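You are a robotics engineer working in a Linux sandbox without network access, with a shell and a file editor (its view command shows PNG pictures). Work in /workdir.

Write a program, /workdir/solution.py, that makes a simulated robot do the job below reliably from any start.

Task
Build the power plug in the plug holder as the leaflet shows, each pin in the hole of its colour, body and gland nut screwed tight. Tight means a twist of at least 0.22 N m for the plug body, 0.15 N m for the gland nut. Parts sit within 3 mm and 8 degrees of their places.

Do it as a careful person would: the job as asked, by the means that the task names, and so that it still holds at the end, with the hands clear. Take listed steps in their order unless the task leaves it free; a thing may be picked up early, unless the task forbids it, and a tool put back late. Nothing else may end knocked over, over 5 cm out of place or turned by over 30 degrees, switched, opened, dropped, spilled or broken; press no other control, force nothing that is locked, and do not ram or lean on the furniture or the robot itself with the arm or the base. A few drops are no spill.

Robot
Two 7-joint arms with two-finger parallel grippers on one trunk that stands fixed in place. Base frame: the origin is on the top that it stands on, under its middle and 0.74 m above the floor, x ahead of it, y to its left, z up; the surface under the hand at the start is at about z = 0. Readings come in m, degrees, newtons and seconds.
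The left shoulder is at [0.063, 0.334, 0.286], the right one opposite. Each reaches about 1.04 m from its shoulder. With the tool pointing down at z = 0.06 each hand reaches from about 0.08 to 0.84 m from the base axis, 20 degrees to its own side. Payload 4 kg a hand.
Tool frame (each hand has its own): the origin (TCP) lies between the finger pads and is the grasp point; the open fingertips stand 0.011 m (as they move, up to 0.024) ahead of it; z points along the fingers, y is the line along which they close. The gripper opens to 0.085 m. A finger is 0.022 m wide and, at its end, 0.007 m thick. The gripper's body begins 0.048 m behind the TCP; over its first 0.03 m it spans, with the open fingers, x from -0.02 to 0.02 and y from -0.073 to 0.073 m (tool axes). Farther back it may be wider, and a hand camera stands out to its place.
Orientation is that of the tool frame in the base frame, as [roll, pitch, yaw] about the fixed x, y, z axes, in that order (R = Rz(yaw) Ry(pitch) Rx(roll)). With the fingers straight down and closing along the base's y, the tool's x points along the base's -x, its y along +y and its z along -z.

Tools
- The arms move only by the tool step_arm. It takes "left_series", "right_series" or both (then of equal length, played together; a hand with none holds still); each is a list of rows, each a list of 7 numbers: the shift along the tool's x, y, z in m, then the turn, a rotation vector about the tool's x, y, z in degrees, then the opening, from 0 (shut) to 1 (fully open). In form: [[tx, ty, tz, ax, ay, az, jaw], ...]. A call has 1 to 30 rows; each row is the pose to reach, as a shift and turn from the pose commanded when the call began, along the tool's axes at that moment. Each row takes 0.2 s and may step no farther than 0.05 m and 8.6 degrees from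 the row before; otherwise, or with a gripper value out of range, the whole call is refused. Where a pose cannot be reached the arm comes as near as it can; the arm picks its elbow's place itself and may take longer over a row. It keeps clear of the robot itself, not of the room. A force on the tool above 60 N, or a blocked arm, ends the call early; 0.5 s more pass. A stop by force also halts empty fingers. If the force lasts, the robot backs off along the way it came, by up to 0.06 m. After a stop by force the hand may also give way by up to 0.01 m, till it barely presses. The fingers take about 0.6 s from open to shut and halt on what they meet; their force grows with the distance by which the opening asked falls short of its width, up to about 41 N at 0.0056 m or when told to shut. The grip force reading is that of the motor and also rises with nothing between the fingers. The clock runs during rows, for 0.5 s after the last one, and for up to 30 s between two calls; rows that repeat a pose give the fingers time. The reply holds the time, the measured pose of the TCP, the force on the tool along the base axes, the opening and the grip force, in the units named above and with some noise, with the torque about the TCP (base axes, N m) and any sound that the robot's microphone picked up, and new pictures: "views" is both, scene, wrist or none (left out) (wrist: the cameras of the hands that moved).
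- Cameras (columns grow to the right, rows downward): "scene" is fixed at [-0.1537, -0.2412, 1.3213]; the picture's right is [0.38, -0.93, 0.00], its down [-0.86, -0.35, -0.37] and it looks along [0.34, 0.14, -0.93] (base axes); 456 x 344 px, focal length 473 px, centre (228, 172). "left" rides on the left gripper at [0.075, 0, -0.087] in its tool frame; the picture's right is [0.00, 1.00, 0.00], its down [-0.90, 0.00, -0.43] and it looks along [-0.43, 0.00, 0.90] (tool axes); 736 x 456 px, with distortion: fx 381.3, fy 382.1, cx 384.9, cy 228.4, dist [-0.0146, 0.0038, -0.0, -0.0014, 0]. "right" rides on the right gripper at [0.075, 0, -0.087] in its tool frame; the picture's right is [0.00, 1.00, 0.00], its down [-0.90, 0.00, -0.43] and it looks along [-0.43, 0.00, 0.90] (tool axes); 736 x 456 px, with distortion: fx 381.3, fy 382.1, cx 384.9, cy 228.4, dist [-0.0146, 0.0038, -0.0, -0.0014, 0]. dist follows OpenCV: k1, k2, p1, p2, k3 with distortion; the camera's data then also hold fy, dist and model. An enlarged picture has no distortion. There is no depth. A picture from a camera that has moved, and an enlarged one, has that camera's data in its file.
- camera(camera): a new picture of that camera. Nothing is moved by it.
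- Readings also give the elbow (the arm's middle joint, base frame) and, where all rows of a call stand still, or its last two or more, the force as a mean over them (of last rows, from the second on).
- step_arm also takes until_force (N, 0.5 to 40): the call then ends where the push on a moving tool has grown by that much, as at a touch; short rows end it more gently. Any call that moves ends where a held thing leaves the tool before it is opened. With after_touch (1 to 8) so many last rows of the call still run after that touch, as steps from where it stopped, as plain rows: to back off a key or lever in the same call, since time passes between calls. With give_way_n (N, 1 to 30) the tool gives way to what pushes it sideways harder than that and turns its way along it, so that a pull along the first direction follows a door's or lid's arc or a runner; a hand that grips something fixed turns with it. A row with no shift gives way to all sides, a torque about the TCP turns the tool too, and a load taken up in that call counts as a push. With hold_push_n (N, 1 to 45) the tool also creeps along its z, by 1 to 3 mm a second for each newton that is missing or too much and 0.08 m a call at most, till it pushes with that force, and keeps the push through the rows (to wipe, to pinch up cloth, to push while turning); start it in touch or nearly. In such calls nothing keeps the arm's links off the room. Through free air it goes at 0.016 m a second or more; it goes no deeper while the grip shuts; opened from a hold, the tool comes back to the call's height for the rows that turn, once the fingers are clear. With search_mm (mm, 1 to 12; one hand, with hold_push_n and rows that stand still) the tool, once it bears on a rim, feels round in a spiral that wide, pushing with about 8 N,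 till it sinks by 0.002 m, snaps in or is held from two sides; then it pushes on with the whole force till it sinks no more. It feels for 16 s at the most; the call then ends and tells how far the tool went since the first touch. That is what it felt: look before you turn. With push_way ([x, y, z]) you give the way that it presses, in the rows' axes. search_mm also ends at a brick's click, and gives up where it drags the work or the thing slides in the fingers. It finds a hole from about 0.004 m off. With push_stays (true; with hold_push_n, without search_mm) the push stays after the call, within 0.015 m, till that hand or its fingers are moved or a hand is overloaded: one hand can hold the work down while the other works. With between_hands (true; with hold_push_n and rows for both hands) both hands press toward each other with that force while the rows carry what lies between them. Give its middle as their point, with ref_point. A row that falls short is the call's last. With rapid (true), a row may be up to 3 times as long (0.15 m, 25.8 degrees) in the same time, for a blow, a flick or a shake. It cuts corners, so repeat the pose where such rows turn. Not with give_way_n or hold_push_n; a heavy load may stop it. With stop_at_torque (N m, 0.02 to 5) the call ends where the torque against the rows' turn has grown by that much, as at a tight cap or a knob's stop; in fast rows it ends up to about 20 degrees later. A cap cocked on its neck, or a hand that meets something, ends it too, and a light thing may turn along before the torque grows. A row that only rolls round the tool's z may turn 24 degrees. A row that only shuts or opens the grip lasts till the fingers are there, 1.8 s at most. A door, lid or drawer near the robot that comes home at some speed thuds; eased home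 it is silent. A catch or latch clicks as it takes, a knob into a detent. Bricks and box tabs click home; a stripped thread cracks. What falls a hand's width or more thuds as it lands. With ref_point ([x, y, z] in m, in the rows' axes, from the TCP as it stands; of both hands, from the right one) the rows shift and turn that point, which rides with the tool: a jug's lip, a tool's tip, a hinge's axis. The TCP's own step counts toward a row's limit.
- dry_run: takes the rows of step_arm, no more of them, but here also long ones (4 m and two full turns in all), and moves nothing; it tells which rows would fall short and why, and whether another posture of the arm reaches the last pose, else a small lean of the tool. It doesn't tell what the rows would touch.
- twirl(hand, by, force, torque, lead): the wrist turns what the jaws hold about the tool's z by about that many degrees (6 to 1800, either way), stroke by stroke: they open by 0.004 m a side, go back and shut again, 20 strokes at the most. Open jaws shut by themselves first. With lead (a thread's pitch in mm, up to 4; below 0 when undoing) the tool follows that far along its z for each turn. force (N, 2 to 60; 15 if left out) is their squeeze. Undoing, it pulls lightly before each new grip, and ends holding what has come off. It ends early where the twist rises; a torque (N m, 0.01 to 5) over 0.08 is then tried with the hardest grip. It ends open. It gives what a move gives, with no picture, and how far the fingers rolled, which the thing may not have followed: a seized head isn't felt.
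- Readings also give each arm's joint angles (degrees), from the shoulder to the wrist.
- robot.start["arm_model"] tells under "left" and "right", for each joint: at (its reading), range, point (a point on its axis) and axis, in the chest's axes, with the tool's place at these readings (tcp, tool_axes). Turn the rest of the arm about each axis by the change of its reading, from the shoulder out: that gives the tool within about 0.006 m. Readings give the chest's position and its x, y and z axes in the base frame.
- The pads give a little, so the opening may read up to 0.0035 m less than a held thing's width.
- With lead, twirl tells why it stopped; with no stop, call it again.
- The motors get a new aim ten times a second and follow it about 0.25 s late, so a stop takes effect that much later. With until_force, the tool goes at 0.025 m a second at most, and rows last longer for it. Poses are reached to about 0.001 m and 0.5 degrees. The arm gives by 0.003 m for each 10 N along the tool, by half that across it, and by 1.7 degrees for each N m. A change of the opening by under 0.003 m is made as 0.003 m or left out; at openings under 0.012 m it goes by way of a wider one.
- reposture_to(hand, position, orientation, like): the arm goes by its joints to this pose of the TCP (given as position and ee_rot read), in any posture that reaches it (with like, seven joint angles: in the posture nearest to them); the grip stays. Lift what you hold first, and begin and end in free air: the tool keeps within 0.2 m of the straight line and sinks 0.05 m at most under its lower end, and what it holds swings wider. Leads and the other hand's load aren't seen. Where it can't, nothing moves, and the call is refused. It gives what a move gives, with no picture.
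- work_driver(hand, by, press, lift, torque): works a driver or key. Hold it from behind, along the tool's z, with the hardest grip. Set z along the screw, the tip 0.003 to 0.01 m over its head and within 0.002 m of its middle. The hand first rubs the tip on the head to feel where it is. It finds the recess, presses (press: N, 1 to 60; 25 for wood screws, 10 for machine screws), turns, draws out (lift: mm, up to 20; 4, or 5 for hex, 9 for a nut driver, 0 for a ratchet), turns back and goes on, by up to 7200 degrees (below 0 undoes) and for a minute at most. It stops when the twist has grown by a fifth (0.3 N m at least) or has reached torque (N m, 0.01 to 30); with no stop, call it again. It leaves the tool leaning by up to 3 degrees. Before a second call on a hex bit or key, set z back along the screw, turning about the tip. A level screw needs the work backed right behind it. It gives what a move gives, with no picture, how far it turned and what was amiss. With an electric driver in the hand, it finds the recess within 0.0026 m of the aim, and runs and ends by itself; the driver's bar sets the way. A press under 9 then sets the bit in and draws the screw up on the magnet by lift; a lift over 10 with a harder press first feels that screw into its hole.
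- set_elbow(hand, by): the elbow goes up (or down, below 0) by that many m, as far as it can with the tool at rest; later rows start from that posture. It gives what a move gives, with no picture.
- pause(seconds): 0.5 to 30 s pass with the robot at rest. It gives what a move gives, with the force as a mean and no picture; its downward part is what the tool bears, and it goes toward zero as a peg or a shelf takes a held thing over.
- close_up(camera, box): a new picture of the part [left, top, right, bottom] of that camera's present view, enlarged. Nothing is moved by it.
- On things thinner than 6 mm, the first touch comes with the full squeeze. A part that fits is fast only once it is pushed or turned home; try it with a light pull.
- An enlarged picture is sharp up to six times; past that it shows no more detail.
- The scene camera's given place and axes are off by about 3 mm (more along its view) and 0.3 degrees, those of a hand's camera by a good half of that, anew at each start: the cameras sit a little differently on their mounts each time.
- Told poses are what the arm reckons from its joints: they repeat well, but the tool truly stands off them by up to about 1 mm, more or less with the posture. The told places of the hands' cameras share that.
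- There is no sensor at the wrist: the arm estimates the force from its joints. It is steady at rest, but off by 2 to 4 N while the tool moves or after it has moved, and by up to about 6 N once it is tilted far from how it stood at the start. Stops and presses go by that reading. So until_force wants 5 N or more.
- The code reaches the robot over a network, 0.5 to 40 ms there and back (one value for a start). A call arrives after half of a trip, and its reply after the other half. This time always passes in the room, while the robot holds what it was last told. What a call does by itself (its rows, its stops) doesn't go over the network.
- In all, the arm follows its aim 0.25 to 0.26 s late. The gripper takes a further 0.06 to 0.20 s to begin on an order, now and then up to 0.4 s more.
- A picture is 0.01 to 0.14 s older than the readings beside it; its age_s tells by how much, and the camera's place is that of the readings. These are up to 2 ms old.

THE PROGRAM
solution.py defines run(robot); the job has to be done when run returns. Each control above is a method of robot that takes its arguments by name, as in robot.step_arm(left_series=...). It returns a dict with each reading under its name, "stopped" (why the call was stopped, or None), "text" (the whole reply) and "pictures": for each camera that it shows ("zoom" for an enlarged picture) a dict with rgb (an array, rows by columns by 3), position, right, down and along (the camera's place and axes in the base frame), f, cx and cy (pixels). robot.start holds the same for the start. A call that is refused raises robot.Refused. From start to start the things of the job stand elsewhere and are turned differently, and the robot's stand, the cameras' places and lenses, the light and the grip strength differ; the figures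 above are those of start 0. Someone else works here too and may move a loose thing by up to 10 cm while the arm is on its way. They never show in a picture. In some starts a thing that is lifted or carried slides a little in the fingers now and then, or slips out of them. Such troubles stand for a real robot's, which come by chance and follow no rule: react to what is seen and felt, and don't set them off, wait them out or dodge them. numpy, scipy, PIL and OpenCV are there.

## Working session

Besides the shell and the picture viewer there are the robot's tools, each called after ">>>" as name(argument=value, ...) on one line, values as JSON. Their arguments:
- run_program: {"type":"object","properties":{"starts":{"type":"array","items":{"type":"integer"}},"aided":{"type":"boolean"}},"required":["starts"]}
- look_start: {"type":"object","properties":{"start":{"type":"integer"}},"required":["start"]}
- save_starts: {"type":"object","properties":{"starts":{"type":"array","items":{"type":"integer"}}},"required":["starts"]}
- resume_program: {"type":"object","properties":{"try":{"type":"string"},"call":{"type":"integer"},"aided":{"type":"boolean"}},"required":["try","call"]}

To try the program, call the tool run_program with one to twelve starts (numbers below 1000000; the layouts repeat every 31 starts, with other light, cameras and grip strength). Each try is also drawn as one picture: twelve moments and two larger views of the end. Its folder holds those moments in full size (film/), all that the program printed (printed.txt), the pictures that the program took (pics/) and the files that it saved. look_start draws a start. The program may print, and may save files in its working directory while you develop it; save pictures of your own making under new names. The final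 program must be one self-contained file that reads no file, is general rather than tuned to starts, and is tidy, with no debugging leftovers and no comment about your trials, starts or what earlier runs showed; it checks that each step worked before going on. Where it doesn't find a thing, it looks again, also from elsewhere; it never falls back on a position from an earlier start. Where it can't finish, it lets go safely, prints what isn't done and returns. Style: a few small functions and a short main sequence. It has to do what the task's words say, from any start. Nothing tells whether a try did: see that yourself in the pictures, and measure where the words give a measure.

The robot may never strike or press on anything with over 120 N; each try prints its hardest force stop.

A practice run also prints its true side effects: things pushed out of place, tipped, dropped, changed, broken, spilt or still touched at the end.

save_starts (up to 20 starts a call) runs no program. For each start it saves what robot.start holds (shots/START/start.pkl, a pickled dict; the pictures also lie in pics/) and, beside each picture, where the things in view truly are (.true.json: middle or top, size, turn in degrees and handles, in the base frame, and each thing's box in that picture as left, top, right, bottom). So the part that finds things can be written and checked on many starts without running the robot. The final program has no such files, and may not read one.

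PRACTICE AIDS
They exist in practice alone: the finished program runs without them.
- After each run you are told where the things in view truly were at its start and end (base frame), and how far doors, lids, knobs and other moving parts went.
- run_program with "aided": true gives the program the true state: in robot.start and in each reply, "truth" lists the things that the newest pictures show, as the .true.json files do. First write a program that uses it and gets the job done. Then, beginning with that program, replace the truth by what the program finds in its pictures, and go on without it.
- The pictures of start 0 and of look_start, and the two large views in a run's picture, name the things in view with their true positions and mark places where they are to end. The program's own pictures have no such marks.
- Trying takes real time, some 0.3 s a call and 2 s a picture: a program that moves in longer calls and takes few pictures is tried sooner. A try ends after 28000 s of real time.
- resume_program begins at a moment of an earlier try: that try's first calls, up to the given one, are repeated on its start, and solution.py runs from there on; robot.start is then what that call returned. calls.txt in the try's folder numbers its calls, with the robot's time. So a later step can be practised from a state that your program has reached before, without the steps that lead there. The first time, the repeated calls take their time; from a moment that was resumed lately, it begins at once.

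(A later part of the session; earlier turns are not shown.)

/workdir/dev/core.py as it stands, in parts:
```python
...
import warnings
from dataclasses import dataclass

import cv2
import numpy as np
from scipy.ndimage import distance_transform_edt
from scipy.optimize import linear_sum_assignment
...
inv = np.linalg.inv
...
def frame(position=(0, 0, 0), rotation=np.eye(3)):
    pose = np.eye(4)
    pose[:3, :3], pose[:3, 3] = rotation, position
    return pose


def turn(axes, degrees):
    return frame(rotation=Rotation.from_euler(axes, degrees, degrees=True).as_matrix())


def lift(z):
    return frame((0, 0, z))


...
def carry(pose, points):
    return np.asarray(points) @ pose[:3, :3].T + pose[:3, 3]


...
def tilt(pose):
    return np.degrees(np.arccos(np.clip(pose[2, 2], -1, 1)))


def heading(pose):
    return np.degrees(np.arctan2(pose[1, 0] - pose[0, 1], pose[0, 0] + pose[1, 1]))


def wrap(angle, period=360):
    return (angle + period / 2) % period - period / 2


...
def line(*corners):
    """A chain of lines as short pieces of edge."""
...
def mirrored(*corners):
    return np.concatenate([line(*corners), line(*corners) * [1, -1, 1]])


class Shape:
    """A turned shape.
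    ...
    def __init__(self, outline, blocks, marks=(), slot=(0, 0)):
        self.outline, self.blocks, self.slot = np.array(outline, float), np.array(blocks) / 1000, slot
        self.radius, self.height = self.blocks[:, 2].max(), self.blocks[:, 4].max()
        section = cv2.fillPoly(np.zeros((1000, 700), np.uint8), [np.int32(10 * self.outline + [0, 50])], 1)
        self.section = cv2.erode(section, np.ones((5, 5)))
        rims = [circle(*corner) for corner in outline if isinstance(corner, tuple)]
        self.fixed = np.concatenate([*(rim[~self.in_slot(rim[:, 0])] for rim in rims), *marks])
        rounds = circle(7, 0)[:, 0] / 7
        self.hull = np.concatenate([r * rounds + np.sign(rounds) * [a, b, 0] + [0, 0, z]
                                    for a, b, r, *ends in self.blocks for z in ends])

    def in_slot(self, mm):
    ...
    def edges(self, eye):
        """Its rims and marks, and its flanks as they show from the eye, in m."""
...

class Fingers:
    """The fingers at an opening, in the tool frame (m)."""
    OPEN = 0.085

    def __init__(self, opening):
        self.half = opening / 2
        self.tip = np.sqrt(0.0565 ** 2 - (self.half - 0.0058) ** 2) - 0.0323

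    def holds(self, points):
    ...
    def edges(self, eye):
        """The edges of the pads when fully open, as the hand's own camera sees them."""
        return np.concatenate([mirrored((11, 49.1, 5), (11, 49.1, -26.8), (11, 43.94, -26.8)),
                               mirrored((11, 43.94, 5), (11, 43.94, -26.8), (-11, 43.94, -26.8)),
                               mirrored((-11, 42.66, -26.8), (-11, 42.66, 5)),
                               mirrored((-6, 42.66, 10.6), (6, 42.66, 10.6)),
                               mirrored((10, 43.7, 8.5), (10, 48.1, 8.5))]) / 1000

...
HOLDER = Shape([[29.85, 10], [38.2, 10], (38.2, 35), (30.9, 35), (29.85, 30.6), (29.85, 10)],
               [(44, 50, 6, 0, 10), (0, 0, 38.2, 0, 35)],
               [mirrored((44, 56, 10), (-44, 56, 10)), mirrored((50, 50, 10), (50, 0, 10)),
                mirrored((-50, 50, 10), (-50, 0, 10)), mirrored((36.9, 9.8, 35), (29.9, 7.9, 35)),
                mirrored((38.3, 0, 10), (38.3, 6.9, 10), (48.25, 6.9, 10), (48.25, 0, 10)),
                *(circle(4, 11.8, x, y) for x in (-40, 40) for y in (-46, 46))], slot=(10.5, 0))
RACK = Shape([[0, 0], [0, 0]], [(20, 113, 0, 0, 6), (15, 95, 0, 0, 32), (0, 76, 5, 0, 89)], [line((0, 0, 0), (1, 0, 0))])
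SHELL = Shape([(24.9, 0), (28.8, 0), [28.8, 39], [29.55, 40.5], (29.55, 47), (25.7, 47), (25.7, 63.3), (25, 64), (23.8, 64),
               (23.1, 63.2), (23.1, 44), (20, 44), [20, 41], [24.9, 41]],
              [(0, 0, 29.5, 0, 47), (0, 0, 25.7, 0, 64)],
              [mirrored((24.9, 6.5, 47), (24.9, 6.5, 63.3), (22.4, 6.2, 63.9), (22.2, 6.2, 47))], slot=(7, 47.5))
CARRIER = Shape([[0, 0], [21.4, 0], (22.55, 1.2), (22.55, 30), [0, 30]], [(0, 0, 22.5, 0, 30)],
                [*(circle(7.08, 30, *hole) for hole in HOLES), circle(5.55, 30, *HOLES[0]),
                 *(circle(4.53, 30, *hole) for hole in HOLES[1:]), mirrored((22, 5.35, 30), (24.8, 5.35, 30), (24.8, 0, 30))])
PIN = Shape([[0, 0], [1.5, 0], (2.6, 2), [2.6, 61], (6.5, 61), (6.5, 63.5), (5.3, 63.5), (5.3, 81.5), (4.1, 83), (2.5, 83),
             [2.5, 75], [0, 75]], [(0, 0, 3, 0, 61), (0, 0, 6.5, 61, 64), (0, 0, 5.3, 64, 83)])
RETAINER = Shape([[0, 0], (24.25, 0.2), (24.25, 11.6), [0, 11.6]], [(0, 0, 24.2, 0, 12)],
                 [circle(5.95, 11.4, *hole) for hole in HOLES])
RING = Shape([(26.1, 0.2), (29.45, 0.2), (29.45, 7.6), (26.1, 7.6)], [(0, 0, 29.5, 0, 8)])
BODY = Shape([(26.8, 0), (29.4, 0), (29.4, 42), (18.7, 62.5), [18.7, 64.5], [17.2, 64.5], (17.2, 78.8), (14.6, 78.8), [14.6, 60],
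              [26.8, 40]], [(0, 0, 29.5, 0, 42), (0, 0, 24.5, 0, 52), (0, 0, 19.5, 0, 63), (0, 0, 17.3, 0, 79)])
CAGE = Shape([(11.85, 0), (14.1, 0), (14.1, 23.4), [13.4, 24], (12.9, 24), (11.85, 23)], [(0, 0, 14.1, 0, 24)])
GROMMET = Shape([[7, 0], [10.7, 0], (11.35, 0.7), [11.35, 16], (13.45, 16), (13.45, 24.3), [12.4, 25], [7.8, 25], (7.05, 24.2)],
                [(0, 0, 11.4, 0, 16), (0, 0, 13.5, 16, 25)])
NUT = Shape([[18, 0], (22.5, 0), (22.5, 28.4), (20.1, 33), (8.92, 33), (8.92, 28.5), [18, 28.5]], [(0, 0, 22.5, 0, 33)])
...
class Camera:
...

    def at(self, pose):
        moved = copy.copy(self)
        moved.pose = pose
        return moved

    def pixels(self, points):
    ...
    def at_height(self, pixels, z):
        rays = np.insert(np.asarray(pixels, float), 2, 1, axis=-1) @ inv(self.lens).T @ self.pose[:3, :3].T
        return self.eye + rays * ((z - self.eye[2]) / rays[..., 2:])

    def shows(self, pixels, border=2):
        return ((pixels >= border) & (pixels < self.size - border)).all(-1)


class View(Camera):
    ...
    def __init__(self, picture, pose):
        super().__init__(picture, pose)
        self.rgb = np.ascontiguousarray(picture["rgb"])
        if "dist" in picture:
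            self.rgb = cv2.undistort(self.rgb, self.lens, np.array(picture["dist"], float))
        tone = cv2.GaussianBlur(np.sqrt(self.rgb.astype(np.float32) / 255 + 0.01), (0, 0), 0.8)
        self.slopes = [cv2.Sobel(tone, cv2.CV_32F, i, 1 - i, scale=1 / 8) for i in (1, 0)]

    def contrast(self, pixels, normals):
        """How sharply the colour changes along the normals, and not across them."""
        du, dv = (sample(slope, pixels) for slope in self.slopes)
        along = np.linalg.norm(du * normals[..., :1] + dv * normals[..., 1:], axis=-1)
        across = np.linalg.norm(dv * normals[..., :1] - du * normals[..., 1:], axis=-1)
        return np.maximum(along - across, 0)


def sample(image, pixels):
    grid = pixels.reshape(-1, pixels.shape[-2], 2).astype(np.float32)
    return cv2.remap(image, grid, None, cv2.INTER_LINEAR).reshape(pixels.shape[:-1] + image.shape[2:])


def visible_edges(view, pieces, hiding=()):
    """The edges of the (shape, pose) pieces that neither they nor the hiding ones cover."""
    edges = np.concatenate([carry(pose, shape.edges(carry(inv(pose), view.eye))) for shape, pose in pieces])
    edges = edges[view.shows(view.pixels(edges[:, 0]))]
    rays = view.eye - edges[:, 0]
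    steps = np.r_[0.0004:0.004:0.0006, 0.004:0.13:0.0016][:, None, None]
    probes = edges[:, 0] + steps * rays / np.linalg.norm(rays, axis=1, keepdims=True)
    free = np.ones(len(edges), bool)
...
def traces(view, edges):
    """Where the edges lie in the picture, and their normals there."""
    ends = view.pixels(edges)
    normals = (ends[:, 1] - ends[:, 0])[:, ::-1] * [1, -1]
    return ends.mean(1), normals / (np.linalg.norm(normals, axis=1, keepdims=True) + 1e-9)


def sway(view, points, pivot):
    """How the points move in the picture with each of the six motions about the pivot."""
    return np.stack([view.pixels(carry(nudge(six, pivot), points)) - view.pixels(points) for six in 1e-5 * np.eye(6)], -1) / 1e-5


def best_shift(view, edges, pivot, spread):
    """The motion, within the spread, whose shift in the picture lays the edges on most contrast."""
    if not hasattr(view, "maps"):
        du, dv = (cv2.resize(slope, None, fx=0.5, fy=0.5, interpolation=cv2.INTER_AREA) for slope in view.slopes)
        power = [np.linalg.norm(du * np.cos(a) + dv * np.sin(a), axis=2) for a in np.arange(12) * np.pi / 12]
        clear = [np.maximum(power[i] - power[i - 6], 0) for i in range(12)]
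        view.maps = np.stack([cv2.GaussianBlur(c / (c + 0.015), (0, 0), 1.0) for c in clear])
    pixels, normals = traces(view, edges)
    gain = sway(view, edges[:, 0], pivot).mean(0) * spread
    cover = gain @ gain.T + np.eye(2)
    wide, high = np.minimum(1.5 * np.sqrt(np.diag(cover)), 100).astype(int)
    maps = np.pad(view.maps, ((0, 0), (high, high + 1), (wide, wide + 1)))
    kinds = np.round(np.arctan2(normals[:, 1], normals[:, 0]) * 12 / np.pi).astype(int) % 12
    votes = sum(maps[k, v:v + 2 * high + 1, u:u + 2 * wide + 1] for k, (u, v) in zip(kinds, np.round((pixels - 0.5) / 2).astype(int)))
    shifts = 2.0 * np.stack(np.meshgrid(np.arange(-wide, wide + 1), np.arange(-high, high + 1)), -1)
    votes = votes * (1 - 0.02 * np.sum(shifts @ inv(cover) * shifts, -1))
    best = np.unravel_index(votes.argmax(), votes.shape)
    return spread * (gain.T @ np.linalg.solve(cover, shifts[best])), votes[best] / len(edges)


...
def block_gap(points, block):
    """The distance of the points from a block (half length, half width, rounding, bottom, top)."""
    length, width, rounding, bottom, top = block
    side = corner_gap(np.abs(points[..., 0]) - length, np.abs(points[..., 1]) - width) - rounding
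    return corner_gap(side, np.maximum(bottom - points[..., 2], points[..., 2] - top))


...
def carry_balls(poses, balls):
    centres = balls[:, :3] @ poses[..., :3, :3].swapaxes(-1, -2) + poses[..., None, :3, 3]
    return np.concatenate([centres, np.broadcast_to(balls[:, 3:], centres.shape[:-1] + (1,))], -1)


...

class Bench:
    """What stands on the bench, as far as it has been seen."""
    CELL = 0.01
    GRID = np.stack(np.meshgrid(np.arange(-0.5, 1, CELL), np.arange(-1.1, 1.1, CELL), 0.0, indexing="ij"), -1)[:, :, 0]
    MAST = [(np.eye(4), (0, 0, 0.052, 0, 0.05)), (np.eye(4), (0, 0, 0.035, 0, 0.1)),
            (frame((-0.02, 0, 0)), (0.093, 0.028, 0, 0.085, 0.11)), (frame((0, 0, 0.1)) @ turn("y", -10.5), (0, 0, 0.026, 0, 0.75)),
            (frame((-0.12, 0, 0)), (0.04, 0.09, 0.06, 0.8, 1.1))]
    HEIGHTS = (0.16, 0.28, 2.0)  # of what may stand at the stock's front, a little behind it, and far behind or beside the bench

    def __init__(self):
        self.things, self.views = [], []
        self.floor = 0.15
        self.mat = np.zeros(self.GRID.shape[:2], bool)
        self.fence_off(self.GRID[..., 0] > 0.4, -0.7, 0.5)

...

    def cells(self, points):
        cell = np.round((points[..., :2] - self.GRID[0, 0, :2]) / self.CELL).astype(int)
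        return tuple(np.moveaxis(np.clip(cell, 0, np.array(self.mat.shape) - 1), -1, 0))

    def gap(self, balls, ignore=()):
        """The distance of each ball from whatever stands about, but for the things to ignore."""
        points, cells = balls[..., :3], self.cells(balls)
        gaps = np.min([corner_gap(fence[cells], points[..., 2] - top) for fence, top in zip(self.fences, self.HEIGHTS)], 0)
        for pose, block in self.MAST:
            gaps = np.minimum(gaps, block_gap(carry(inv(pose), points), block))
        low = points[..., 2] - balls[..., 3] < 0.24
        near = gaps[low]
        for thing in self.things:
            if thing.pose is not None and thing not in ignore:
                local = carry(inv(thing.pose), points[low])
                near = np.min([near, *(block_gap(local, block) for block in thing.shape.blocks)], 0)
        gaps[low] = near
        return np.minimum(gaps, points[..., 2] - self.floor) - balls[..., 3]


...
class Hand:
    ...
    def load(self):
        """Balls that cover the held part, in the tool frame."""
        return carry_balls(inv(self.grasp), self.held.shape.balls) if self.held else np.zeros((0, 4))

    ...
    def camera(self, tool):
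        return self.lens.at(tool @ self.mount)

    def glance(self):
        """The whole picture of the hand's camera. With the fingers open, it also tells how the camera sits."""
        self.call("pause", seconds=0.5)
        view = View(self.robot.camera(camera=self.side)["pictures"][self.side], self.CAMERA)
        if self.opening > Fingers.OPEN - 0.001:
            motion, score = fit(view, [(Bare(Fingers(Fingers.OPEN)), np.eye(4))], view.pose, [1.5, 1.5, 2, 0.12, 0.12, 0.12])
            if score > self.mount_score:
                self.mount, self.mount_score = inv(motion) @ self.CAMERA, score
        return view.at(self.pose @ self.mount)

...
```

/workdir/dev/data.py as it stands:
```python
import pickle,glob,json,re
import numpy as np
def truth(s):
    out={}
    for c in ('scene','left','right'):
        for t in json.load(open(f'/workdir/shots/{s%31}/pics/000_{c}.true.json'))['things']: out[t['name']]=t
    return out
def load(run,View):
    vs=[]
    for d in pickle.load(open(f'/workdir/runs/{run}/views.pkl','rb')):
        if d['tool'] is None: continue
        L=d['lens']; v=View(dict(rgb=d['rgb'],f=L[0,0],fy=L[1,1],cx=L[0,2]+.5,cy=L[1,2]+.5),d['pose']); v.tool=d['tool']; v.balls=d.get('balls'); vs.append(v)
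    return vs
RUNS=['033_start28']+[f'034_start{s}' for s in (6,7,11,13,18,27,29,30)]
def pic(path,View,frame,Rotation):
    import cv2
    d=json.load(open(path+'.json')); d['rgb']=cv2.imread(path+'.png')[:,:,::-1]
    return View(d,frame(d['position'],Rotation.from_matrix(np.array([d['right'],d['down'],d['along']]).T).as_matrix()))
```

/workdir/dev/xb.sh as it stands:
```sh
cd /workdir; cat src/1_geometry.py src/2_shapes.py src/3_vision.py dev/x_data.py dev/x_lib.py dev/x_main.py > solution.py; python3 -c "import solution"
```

View /workdir/dev/b.png

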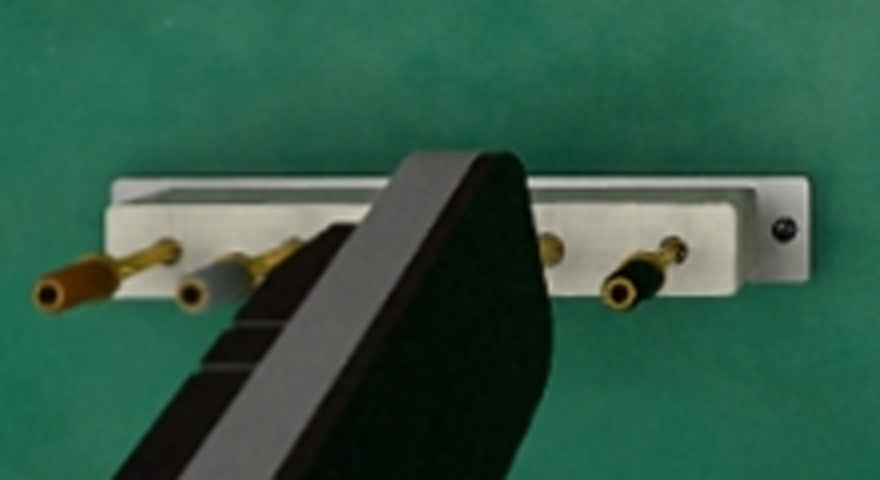

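```bash
cd /workdir; git mv 2>/dev/null; mv src/5_room.py src/4_room.py; python3 - <<'E'
p='src/1_geometry.py'; s=open(p).read()
s=s.replace("from scipy.ndimage import distance_transform_edt","from scipy.ndimage import binary_closing, binary_fill_holes, distance_transform_edt, label")
s=s.replace("from dataclasses import dataclass\n","from dataclasses import dataclass\nfrom functools import cached_property\n")
open(p,'w').write(s)

p='src/2_shapes.py'; s=open(p).read()
s=s.replace('''        self.hull = np.concatenate([r * rounds + np.sign(rounds) * [a, b, 0] + [0, 0, z]
                                    for a, b, r, *ends in self.blocks for z in ends])
''','''        self.hulls = [np.vstack([r * rounds + np.sign(rounds) * [a, b, 0] + [0, 0, z] for z in ends]) for a, b, r, *ends in self.blocks]
        self.hull = np.vstack(self.hulls)
''')
s=s.replace('''RACK = Shape([[0, 0], [0, 0]], [(20, 113, 0, 0, 6), (15, 95, 0, 0, 32), (0, 76, 5, 0, 89)], [line((0, 0, 0), (1, 0, 0))])
''','''RACK = Rack([[0, 0]], [(17, 112, 0, 0, 4), (13.5, 95, 0, 0, 36)], [mirrored((13.5, 0, 36), (13.5, 95, 36), (-13.5, 95, 36), (-13.5, 0, 36))])
''')
s=s.replace('''class Fingers:''','''class Rack(Shape):
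    def holds(self, points):
        return block_gap(points, self.blocks[-1]) < -0.0003


class Fingers:''')
open(p,'w').write(s)

p='src/3_vision.py'; s=open(p).read()
s=s.replace('''    def at(self, pose):
        moved = copy.copy(self)
        moved.pose = pose
        return moved
''','''    def but(self, **changes):
        changed = copy.copy(self)
        vars(changed).update(changes)
        return changed
''')
s=s.replace('''        tone = cv2.GaussianBlur(np.sqrt(self.rgb.astype(np.float32) / 255 + 0.01), (0, 0), 0.8)
        self.slopes = [cv2.Sobel(tone, cv2.CV_32F, i, 1 - i, scale=1 / 8) for i in (1, 0)]
''','''        tone = cv2.GaussianBlur(np.sqrt(self.rgb.astype(np.float32) / 255 + 0.01), (0, 0), 0.8)
        self.slopes = [cv2.Sobel(tone, cv2.CV_32F, i, 1 - i, scale=1 / 8) for i in (1, 0)]

    @cached_property
    def masks(self):
        """Where the picture shows the mat, and where each colour of the parts."""
        smooth = cv2.GaussianBlur(self.rgb.astype(np.float32) / 255, (0, 0), 0.5)
        hue, saturation, value = cv2.split(cv2.cvtColor(smooth, cv2.COLOR_RGB2HSV))
        teal = (hue > 138) & (hue < 182) & (saturation > 0.42)
        value /= np.percentile(value[teal], 70) if teal.any() else 0.5
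        mat, vivid = teal & (value > 0.3), (saturation > 0.42) & (value > 0.3)
        masks = {"mat": mat, "red": (saturation > 0.42) & (np.abs(wrap(hue + 3)) < 20), "yellow": vivid & (hue > 17) & (hue < 90),
                 "black": ~mat & (value < 0.45), "light": ~vivid & (value > 0.45), "any": ~mat}
        return {name: mask.astype(np.float32) for name, mask in masks.items()}

    @cached_property
    def maps(self):
        """At half size, how clearly an edge runs in each of twelve directions."""
        du, dv = (cv2.resize(slope, None, fx=0.5, fy=0.5, interpolation=cv2.INTER_AREA) for slope in self.slopes)
        power = [np.linalg.norm(du * np.cos(a) + dv * np.sin(a), axis=2) for a in np.arange(12) * np.pi / 12]
        clear = [np.maximum(power[i] - power[i - 6], 0) for i in range(12)]
        return np.stack([cv2.GaussianBlur(c / (c + 0.015), (0, 0), 1.0) for c in clear])
''')
a=s.index('    if not hasattr(view, "maps"):'); b=s.index('    pixels, normals = traces(view, edges)\n    gain = sway(view, edges[:, 0], pivot).mean(0)')
s=s[:a]+s[b:]
open(p,'w').write(s)

p='src/4_room.py'; s=open(p).read()
a=s.index('    def __init__(self):\n        self.things'); b=s.index('    def cells(self, points):')
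s=s[:a]+'''    def __init__(self, things):
        self.things, self.floor = things, 0.15
        self.seen = self.mat = np.zeros(self.GRID.shape[:2], bool)
        self.fence_off(self.GRID[..., 0] > 0.4, -0.45, 0.5)

    def note(self, view):
        """Add what the view shows of the mat. The bench is the stretch of mat in front of the robot."""
        pixels = view.pixels(self.GRID)
        self.seen = self.seen | (view.shows(pixels) & (sample(view.masks["mat"], pixels) > 0.9))
        patches = label(binary_closing(self.seen))[0]
        front = patches[np.linalg.norm(self.GRID - [0.2, 0, 0], axis=-1) < 0.25]
        self.mat = binary_fill_holes(patches == np.bincount(front[front > 0], minlength=1).argmax())

    def chart(self):
        """Fence off what is not mat, now that all things on it are known."""
        free = self.mat.copy()
        for thing in self.things:
            if thing.pose is not None:
                free |= thing.gap(self.GRID + [0, 0, thing.centre[2]]) < 0.012
        across = self.GRID[..., 1][self.mat]
        self.floor = 0
        self.fence_off(~binary_fill_holes(free) & (self.GRID[..., 0] > 0.3), across.min(), across.max())

    def fence_off(self, stock, right, left):
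        """Keep the arms from the stock's cells and all behind them, from the next bench, and from the shelf at the left."""
        x, y, stock = self.GRID[..., 0], self.GRID[..., 1], np.logical_or.accumulate(stock)
        front, behind, far = (np.pad(stock, ((cells, 0), (0, 0)))[:len(stock)] for cells in (0, 7, 18))
        front |= y < right - 0.05
        far |= (x > 0.05) & ((y < right - 0.25) | (y > left))
        self.fences = [self.CELL * (distance_transform_edt(~cells) - distance_transform_edt(cells)) for cells in (front, behind, far)]

'''+s[b:]
s=s.replace('''                local = carry(inv(thing.pose), points[low])
                near = np.min([near, *(block_gap(local, block) for block in thing.shape.blocks)], 0)
''','''                near = np.minimum(near, thing.gap(points[low]))
''')
s=s.replace('''class Bench:''','''@dataclass(eq=False)
class Thing:
    name: str
    shape: Shape
    colour: str
    pose: np.ndarray = None

    centre = property(lambda self: carry(self.pose, (0, 0, self.shape.height / 2)))

    def gap(self, points):
        local = carry(inv(self.pose), points)
        return np.min([block_gap(local, block) for block in self.shape.blocks], 0)


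class Bench:''')
open(p,'w').write(s)
p='src/6_hand.py'; s=open(p).read()
s=s.replace("self.lens.at(tool @ self.mount)","self.lens.but(pose=tool @ self.mount)").replace("view.at(self.pose @ self.mount)","view.but(pose=self.pose @ self.mount)")
s=s.replace("carry_balls(inv(self.grasp), self.held.shape.balls)","np.insert(carry(inv(self.grasp), self.held.shape.hull[::3]), 3, 0.003, axis=1)")
open(p,'w').write(s)
E
cat > src/5_finding.py <<'E'


# ---------------------------------------------------------------- finding things on the mat

def silhouette(camera, shape, pose):
    mask = np.zeros(camera.size[::-1], np.uint8)
    for hull in shape.hulls:
        corners = np.clip(camera.pixels(carry(pose, hull)), -3000, 3000)
        cv2.fillConvexPoly(mask, cv2.convexHull(np.int32(16 * corners)), 1, shift=4)
    return mask


def match(view, thing, pose, reach=3):
    """How well the thing's colour ends, and the mat begins, at its silhouette; and the pose within reach (mm) where it does best.

    The score is 1 at best, 0 where the place is hidden, and -1 where there is only mat."""
    points = carry(pose, thing.shape.hull)
    pixels, middle = view.pixels(points), points.mean(0)
    scale = 1000 * carry(inv(view.pose), middle)[2] / view.lens[0, 0]
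    if scale <= 0 or not view.shows(pixels).any() or np.ptp(pixels) * scale > 2000:
        return 0.0, pose
    size = np.int32(scale * np.ptp(pixels, axis=0)) + 14
    crop = np.array([[scale, 0, 7 - scale * pixels[:, 0].min()], [0, scale, 7 - scale * pixels[:, 1].min()], [0, 0, 1]])
    inside = silhouette(view.but(lens=crop @ view.lens, size=size), thing.shape, pose)
    depth = cv2.distanceTransform(inside, cv2.DIST_L2, 3) - cv2.distanceTransform(1 - inside, cv2.DIST_L2, 3)
    rim, surround = (depth > 1.2) & (depth < 3), (depth < -1.5) & (depth > -5)
    colour, mat = (cv2.warpAffine(view.masks[name], crop[:2] + [0, 0, reach], size + 2 * reach) for name in (thing.colour, "mat"))
    filled, free, empty = (cv2.matchTemplate(mask, np.float32(band / band.sum()), cv2.TM_CCORR)
                           for mask, band in ((colour, rim), (mat, surround), (mat, rim)))
    _, score, _, shift = cv2.minMaxLoc(filled * free - 0.7 * empty)
    return score, frame(view.at_height(view.pixels(middle) + (np.array(shift) - reach) / scale, middle[2]) - middle) @ pose


def patches(view, thing, bench):
    """The middle and the size (mm) of each patch of the thing's colour on the bench that no other thing explains."""
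    mask = np.uint8(view.masks[thing.colour])
    for other in bench.things:
        if other is not thing and other.pose is not None:
            mask[silhouette(view, other.shape, other.pose) > 0] = 0
    off_mat, size = Bench.CELL * distance_transform_edt(~bench.mat), 1000 * np.ptp(thing.shape.hull, axis=0).max()
    for left, top, width, height, area in cv2.connectedComponentsWithStats(cv2.dilate(mask, np.ones((2, 2))))[2][1:]:
        middle = view.at_height([left + width / 2 - 1, top + height / 2 - 1], 0.015)
        scale = 1000 * carry(inv(view.pose), middle)[2] / view.lens[0, 0]
        if 0.45 * size < scale * max(width, height) < 2 * size + 120 and area * scale ** 2 > 100 and off_mat[bench.cells(middle)] < 0.07:
            yield middle * [1, 1, 0], scale * np.array([width, height])


def rests(shape):
    """The ways in which a shape can rest on the mat, about the origin."""
    turns = [turn("z", angle) for angle in range(0, 360, 15)]
    if shape.blocks[0, 1] > 0:
        return turns[:12]
    return [np.eye(4)] * (shape is not PIN) + [spin @ laid(shape) for spin in turns if shape.height > shape.radius]


def laid(shape):
    return lift(shape.radius) @ turn("y", 90) @ lift(-shape.height / 2)


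def find(thing, views, bench):
    """The pose in which the thing shows best in one view and is not missing in another, or None."""
    found = [(0.45, None)]
    for view in views:
        for middle, size in patches(view, thing, bench):
            reach = int(8 + np.abs(size[:, None] - 1000 * np.ptp(thing.shape.hull, axis=0)).max() / 2)
            tries = [match(view, thing, frame(middle) @ rest, reach) for rest in rests(thing.shape)]
            pose = max(tries, key=lambda tried: tried[0] + 0.1 * (tilt(tried[1]) < 45))[1]
            pivot = frame(carry(pose, (0, 0, thing.shape.height / 2)))
            pose = best(match(view, thing, pivot @ turn("z", angle) @ inv(pivot) @ pose, 6) for angle in range(-8, 9, 2))[1]
            scores = [match(other, thing, pose)[0] for other in views]
            found.append((max(scores) + min(0, *scores), pose))
    return best(found)[1]


def best(results):
    return max(results, key=lambda result: result[0])
E
cat > dev/build.sh <<'E'
cd /workdir; cat src/[1-6]*.py > dev/core.py
if [ -f src/7_job.py ]; then cat src/[1-7]*.py > dev/full.py; cat dev/full.py "$@" > solution.py; python3 -c "import solution"; fi
E
sh dev/build.sh; cat > dev/t4.py <<'E'
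import sys,time; sys.path.insert(0,'dev')
import core
from core import *
from data import *
np.set_printoptions(suppress=True, linewidth=200, precision=1)
LAST=[]
ob=core.best
def nb(r):
    r=list(r); LAST[:]=r; return ob(r)
core.best=nb
for run in RUNS:
    s=int(run.split('start')[1]); T=truth(s); t0=time.time()
    c=T['parts carton']['centre']; dx=c[0]-0.605
    things=[Thing('holder',HOLDER,'light'),Thing('rack',RACK,'light'),Thing('plug body',BODY,'light'),Thing('plug shell',SHELL,'red'),Thing('contact carrier',CARRIER,'light'),Thing('pin retainer',RETAINER,'yellow'),Thing('sealing ring',RING,'yellow'),Thing('clamping cage',CAGE,'light'),Thing('cable grommet',GROMMET,'black'),Thing('gland nut',NUT,'red')]
    b=Bench(things); vs=load(run,View)
    for v in vs: b.note(v)
    o=[]
    for t in things:
        t.pose=find(t,vs,b); L=sorted(LAST[1:],key=lambda r:-r[0])
        if t.pose is None: o.append(f"{t.name[-5:]} NONE {L[0][0] if L else 0:.2f}"); continue
        sec=[r[0] for r in L if np.linalg.norm((r[1]-t.pose)[:2,3])>0.06]
        e=np.linalg.norm(t.centre[:2]-T[t.name]['centre'][:2])*1000 if t.name in T else -1
        o.append(f"{t.name[-5:]} {L[0][0]:.2f}/{sec[0] if sec else 0:.2f} e{e:.0f}"+('L' if tilt(t.pose)>45 else '')+(f" y{heading(t.pose):.0f}" if t.name in('holder','rack') else ''))
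    b.chart()
    print(s,' | '.join(o),f'{time.time()-t0:.0f}s')
    im=np.dstack([b.mat*120,b.seen*120,(b.fences[0]<0)*100+(b.fences[2]<0)*100]).astype(np.uint8); cv2.imwrite(f'/tmp/map{s:02d}.png',cv2.resize(im[::-1,::-1],None,fx=3,fy=3,interpolation=0))
E
python3 dev/t4.py
```

```text
28 older 0.72/0.18 e-1 y0 | rack 0.77/0.46 e-1 y0 |  body 0.96/0.36 e2L | shell 0.59/0.01 e1 | rrier 0.91/0.51 e4 | ainer 0.93/0.19 e4 |  ring 0.96/0.08 e2 |  cage 0.99/0.52 e2 | ommet 0.48/0.22 e3L | d nut 0.63/0.04 e2 21s
6 older 0.98/0.24 e-1 y0 | rack 0.90/0.42 e-1 y0 |  body NONE 0.43 | shell 0.74/0.02 e1 | rrier 0.92/0.77 e2 | ainer 0.82/0.24 e1 |  ring NONE 0.18 |  cage 1.00/0.55 e2 | ommet 0.65/0.10 e2 | d nut 0.54/0.22 e0 27s
7 older 0.97/0.27 e-1 y0 | rack 0.92/0.44 e-1 y0 |  body NONE 0.41 | shell 0.54/0.02 e3 | rrier 0.96/0.77 e4 | ainer NONE 0.44 |  ring 0.88/-0.06 e3 |  cage 1.00/0.55 e1 | ommet NONE 0.23 | d nut 0.46/0.03 e2 27s
11 older 0.99/0.48 e-1 y0 | rack 0.85/0.46 e-1 y0 |  body 0.63/0.36 e1L | shell 0.62/0.01 e2 | rrier 0.93/0.64 e1 | ainer 0.70/0.19 e1 |  ring 0.94/0.08 e1 |  cage 0.99/0.52 e1 | ommet NONE 0.43 | d nut 0.89/0.32 e1 28s
13 older 0.81/0.31 e-1 y0 | rack 0.72/0.38 e-1 y0 |  body 0.78/0.40 e2L | shell NONE 0.39 | rrier 0.91/0.64 e-1 | ainer 0.64/0.24 e2 |  ring 0.63/0.29 e1 |  cage 0.97/0.51 e1 | ommet NONE 0.41 | d nut 0.61/0.25 e1 25s
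18 older 0.98/0.27 e-1 y0 | rack 0.89/0.51 e-1 y0 |  body 0.95/0.44 e1L | shell 0.62/0.02 e1 | rrier 0.96/0.72 e2 | ainer 0.88/0.23 e1 |  ring 0.59/0.08 e1 |  cage 0.99/0.60 e-1 | ommet 0.51/0.09 e2 | d nut 0.77/0.02 e1 26s
27 older 0.73/0.26 e-1 y0 | rack 0.69/0.37 e-1 y0 |  body 0.90/0.28 e2L | shell NONE 0.04 | rrier 0.89/0.64 e1 | ainer NONE 0.28 |  ring 0.89/0.10 e1 |  cage 0.98/0.53 e0 | ommet 0.49/0.17 e2 | d nut 0.61/0.07 e0 22s
29 older 0.96/0.29 e-1 y0 | rack 0.93/0.43 e-1 y0 |  body NONE 0.42 | shell 0.61/0.02 e1 | rrier 0.75/0.75 e633L | ainer 0.89/0.23 e1 |  ring 0.95/0.18 e1 |  cage 0.99/0.52 e1 | ommet 0.58/0.20 e1 | d nut 0.57/0.26 e1 27s
30 older 0.83/0.25 e-1 y0 | rack 0.88/0.48 e-1 y0 |  body 0.76/0.35 e1L | shell 0.67/0.01 e1 | rrier 0.91/0.65 e1 | ainer 0.82/0.24 e0 |  ring 0.87/-0.18 e2 |  cage 0.98/0.54 e1 | ommet NONE 0.33 | d nut 0.60/0.11 e1 32s
```

```bash
cd /workdir; cat > dev/t5.py <<'E'
import sys,time; sys.path.insert(0,'dev')
from core import *
from data import *
ims=[]
for a in sys.argv[1:]:
    s,k=a.split(':'); v=load([r for r in RUNS if r.endswith('start'+s)][0],View)[int(k)]; m=v.masks
    im=np.zeros(v.rgb.shape,np.uint8)+np.uint8([255,0,255])
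    for n,c in dict(mat=(90,120,0),light=(255,255,255),black=(0,0,0),red=(0,0,255),yellow=(0,220,255)).items(): im[m[n]>0]=c
    ims.append(np.hstack([v.rgb[:,:,::-1],im]))
cv2.imwrite('dev/a.png',np.vstack(ims))
E
python3 dev/t5.py 13:0 13:1 7:0
```

```text
(no output)
```

View /workdir/dev/a.png

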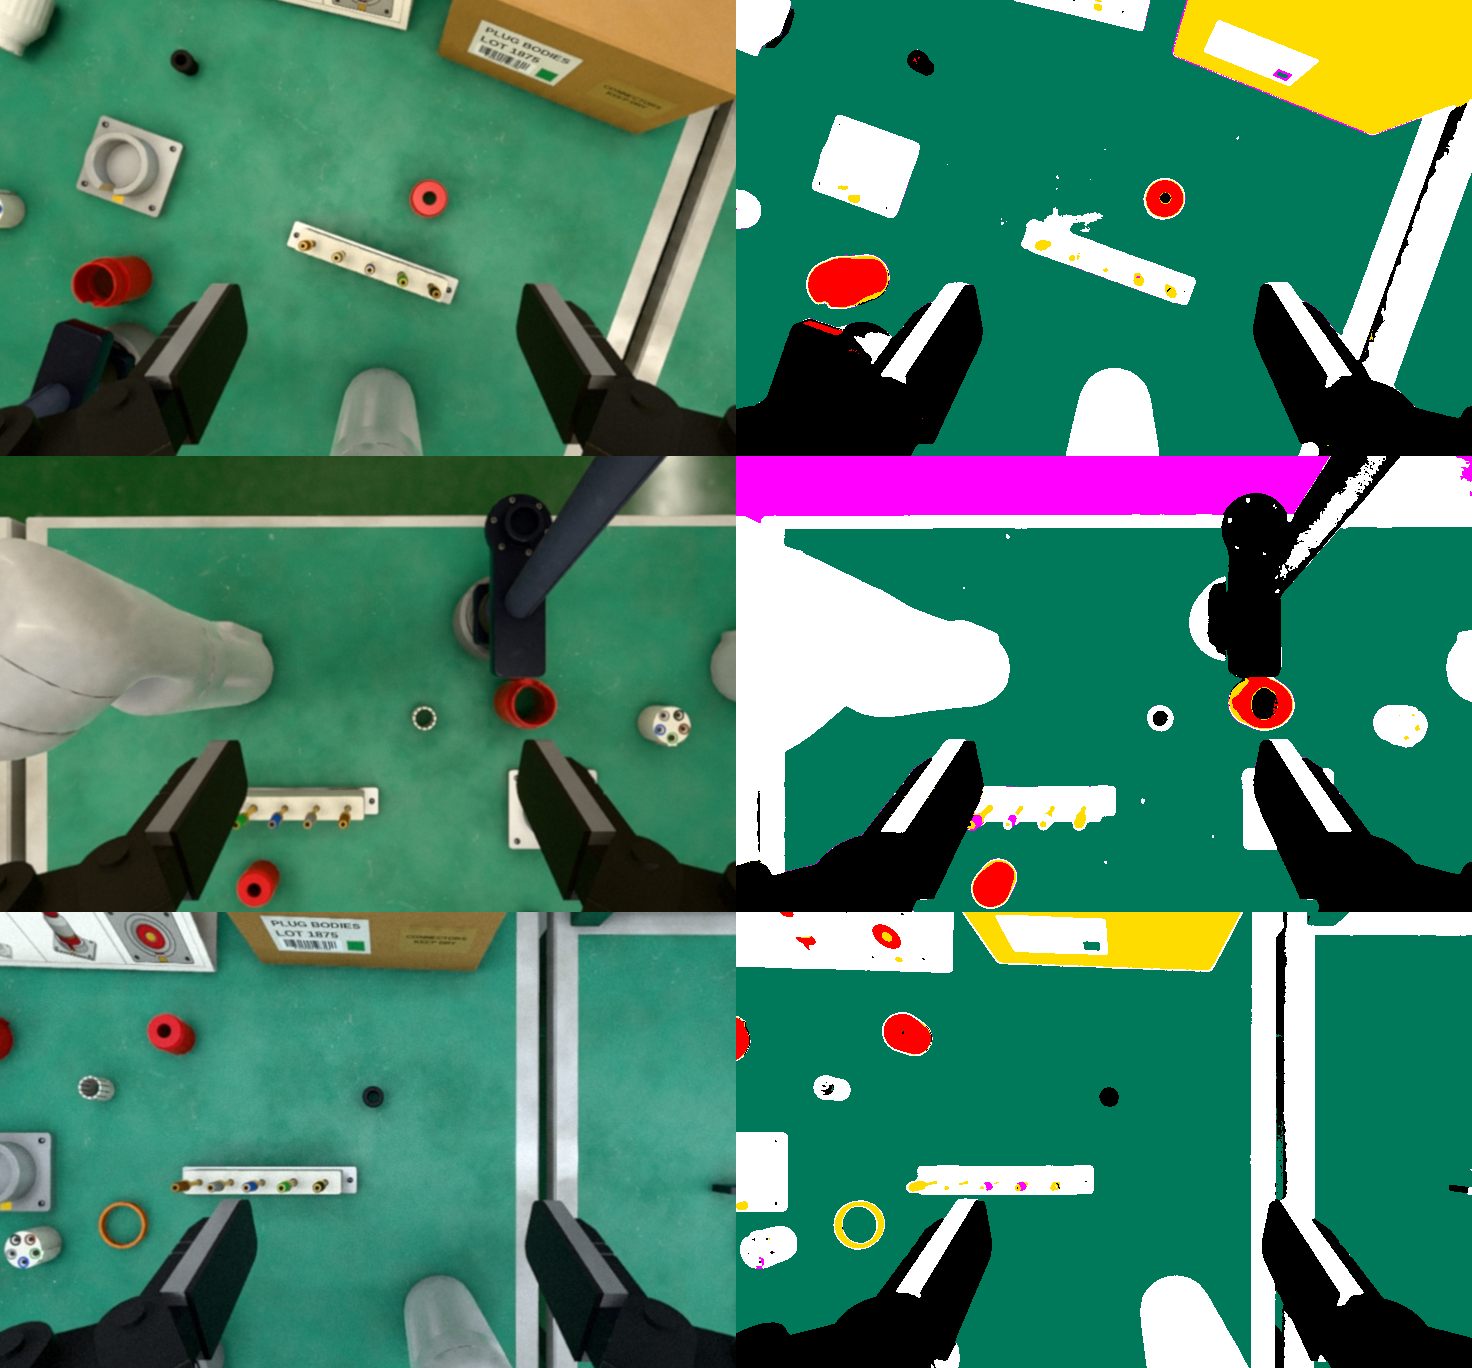

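```bash
cd /workdir; python3 - <<'E'
p='src/3_vision.py'; s=open(p).read()
a=s.index('        teal = (hue > 138)'); b=s.index('    @cached_property\n    def maps')
s=s[:a]+'''        teal = (hue > 138) & (hue < 182) & (saturation > 0.4) & (value > 0.15)
        rich, bright = np.percentile([saturation[teal], value[teal]], 60, axis=1) if teal.any() else (0.6, 0.5)
        pale, dark = saturation < 0.58 * rich, value < 0.5 * bright
        mat = (hue > 136) & (hue < 184) & ~pale & (value > 0.3 * bright)
        masks = {"mat": mat, "any": ~mat, "light": pale & ~dark, "black": dark, "yellow": ~pale & ~dark & (hue > 17) & (hue < 90),
                 "red": binary_dilation(~pale & (value > 0.3 * bright) & (np.abs(wrap(hue + 3)) < 20))}
        return {name: mask.astype(np.float32) for name, mask in masks.items()}

'''+s[b:]
open(p,'w').write(s)
p='src/1_geometry.py'; s=open(p).read()
s=s.replace("binary_closing, binary_fill_holes","binary_closing, binary_dilation, binary_fill_holes")
open(p,'w').write(s)
p='src/5_finding.py'; s=open(p).read()
s=s.replace("for mask, band in ((colour, rim), (mat, surround), (mat, rim)))","for mask, band in ((colour, rim), (mat, surround), (mat * (1 - colour), rim)))")
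s=s.replace('''    off_mat, size = Bench.CELL * distance_transform_edt(~bench.mat), 1000 * np.ptp(thing.shape.hull, axis=0).max()
''','''    off_mat, size = Bench.CELL * distance_transform_edt(~bench.mat), 1000 * np.ptp(thing.shape.hull, axis=0).max()
''')
s=s.replace('''"""The middle and the size (mm) of each patch of the thing's colour on the bench that no other thing explains."""''','''"""The middle, and the doubt about it (mm), of each patch of the thing's colour that no other thing explains."""''')
s=s.replace('''        if 0.45 * size < scale * max(width, height) < 2 * size + 120 and area * scale ** 2 > 100 and off_mat[bench.cells(middle)] < 0.07:
            yield middle * [1, 1, 0], scale * np.array([width, height])
''','''        extent = scale * max(width, height)
        if 0.5 * size < extent < 2.5 * size + 30 and area * scale ** 2 > 5 * size and off_mat[bench.cells(middle)] < 0.07:
            yield middle * [1, 1, 0], int(min(10 + abs(extent - size) / 2, 70))
''')
s=s.replace('''        for middle, size in patches(view, thing, bench):
            reach = int(8 + np.abs(size[:, None] - 1000 * np.ptp(thing.shape.hull, axis=0)).max() / 2)
''','''        for middle, reach in patches(view, thing, bench):
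''')
s=s.replace('''            pose = max(tries, key=lambda tried: tried[0] + 0.1 * (tilt(tried[1]) < 45))[1]
''','''            score, pose = max(tries, key=lambda tried: tried[0] + 0.1 * (tilt(tried[1]) < 45))
            if score < 0.3:
                continue
''')
open(p,'w').write(s)
E
sh dev/build.sh; sed -i "s/Thing('plug body',BODY,'light'),/Thing('clamping cage',CAGE,'light'),Thing('plug body',BODY,'light'),/; s/,Thing('clamping cage',CAGE,'light'),Thing('cable/,Thing('cable/" dev/t4.py; python3 -m cProfile -s tottime dev/t4.py | head -26 | cut -c1-260
```

```text
28 older 0.77/0.00 e-1 y0 | rack 0.77/0.00 e-1 y0 |  cage 0.99/0.45 e2 |  body 0.97/0.37 e2L | shell 0.78/0.00 e3 | rrier 0.91/0.52 e4 | ainer 0.93/0.00 e4 |  ring 0.96/0.00 e2 | ommet 0.86/0.00 e2 | d nut 0.89/0.00 e2 14s
6 older 0.98/0.00 e-1 y0 | rack 0.90/0.26 e-1 y0 |  cage 0.99/0.56 e2 |  body NONE 0.43 | shell 0.80/0.00 e1 | rrier 0.92/0.61 e2 | ainer 0.84/0.00 e1 |  ring NONE 0.00 | ommet 0.98/-0.00 e2 | d nut 0.78/0.00 e2 18s
7 older 0.99/0.00 e-1 y0 | rack 0.94/0.44 e-1 y0 |  cage 0.99/0.39 e2 |  body NONE 0.43 | shell 0.86/0.00 e2 | rrier 0.97/0.52 e1 | ainer 0.45/0.00 e1 |  ring 0.93/0.00 e1 | ommet 0.81/-0.35 e1 | d nut 0.84/0.00 e2 20s
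11 older 0.99/0.00 e-1 y0 | rack 0.86/0.47 e-1 y0 |  cage 0.99/0.53 e1 |  body 0.64/0.38 e1L | shell 0.79/0.00 e2 | rrier 0.93/0.66 e1 | ainer 0.70/0.00 e1 |  ring 0.95/0.00 e1 | ommet 0.86/0.00 e2 | d nut 0.92/0.00 e1 19s
13 older 0.86/0.00 e-1 y0 | rack 0.84/0.37 e-1 y0 |  cage 0.97/0.53 e1 |  body 0.85/0.38 e0L | shell 0.55/0.00 e4 | rrier 0.90/0.64 e-1 | ainer 0.69/0.00 e2 |  ring 0.67/0.00 e2 | ommet 0.71/0.00 e2 | d nut 0.80/0.00 e1 16s
18 older 0.98/0.00 e-1 y0 | rack 0.90/0.40 e-1 y0 |  cage 0.99/0.61 e-1 |  body 0.95/0.42 e0L | shell 0.80/0.00 e1 | rrier 0.95/0.75 e2 | ainer 0.90/0.00 e1 |  ring 0.59/0.00 e1 | ommet 0.87/0.00 e2 | d nut 0.95/0.00 e1 16s
27 older 0.75/0.00 e-1 y0 | rack 0.70/0.00 e-1 y0 |  cage 0.99/0.47 e0 |  body 0.90/0.00 e2L | shell NONE 0.00 | rrier 0.92/0.50 e0 | ainer NONE 0.00 |  ring 0.91/0.00 e0 | ommet 0.91/0.00 e2 | d nut 0.87/0.00 e1 15s
29 older 0.96/0.00 e-1 y0 | rack 0.93/0.00 e-1 y0 |  cage 1.00/0.51 e1 |  body NONE 0.42 | shell 0.78/0.00 e2 | rrier 0.76/0.66 e633L | ainer 0.90/0.00 e3 |  ring 0.96/0.00 e1 | ommet 0.97/-0.36 e1 | d nut 0.84/0.00 e0 17s
30 older 0.84/0.00 e-1 y0 | rack 0.95/0.48 e-1 y0 |  cage 0.99/0.47 e0 |  body 0.78/0.36 e1L | shell 0.90/0.00 e4 | rrier 0.91/0.74 e3 | ainer 0.83/0.00 e3 |  ring 0.89/0.00 e2 | ommet 0.90/0.00 e1 | d nut 0.88/0.00 e1 17s
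         12409256 function calls (12392420 primitive calls) in 152.880 seconds

   Ordered by: internal time

   ncalls  tottime  percall  cumtime  percall filename:lineno(function)
   126576  106.926    0.001  106.926    0.001 {matchTemplate}
    84384   10.148    0.000   10.148    0.000 {warpAffine}
    42582    3.937    0.000  144.919    0.003 core.py:535(match)
    84384    3.208    0.000    3.208    0.000 {distanceTransform}
   510145    2.483    0.000    2.483    0.000 {method 'reduce' of 'numpy.ufunc' objects}
   169175    2.301    0.000    2.483    0.000 core.py:229(pixels)
   168768    2.023    0.000  110.257    0.001 core.py:550(<genexpr>)
   114417    1.512    0.000    2.881    0.000 _linalg.py:557(inv)
    55356    1.126    0.000    2.846    0.000 _function_base_impl.py:5473(insert)
   183276    1.017    0.000    1.048    0.000 core.py:49(carry)
    78113    0.974    0.000    1.628    0.000 core.py:36(turn)
    55356    0.870    0.000    5.754    0.000 core.py:233(at_height)
```

```bash
cd /workdir; cat > dev/t6.py <<'E'
import sys,time; sys.path.insert(0,'dev')
import core
from core import *
from data import *
LAST=[]
ob=core.best
def nb(r):
    r=list(r); LAST[:]=r; return ob(r)
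core.best=nb
ims=[]
for s,names in (('29',['carrier','cage']),('18',['carrier','cage','ring']),('30',['carrier'])):
    things=[Thing('holder',HOLDER,'light'),Thing('rack',RACK,'light'),Thing('cage',CAGE,'light'),Thing('body',BODY,'light'),Thing('carrier',CARRIER,'light'),Thing('ring',RING,'yellow')]
    b=Bench(things); vs=load('034_start'+s,View)
    for v in vs: b.note(v)
    for t in things:
        t.pose=find(t,vs,b); L=sorted(LAST[1:],key=lambda r:-r[0])
        if t.name in names:
            for sc,p in [r for r in L if r[0]>0.45][:6]:
                v=max(vs,key=lambda v:match(v,t,p)[0]); p=match(v,t,p)[1]; im=v.rgb[:,:,::-1].copy(); m=silhouette(v,t.shape,p); im[(cv2.dilate(m,np.ones((3,3)))-m)>0]=(255,0,255)
                u=v.pixels(p[:3,3]); c=cv2.resize(cv2.getRectSubPix(im,(100,100),tuple(u)),(200,200)); cv2.putText(c,f'{s} {t.name} {sc:.2f}',(2,14),0,.5,(255,255,0)); ims.append(c)
while len(ims)%8: ims.append(0*ims[0])
cv2.imwrite('dev/a.png',np.vstack([np.hstack(ims[i:i+8]) for i in range(0,len(ims),8)]))
E
python3 dev/t6.py
```

```text
(no output)
```

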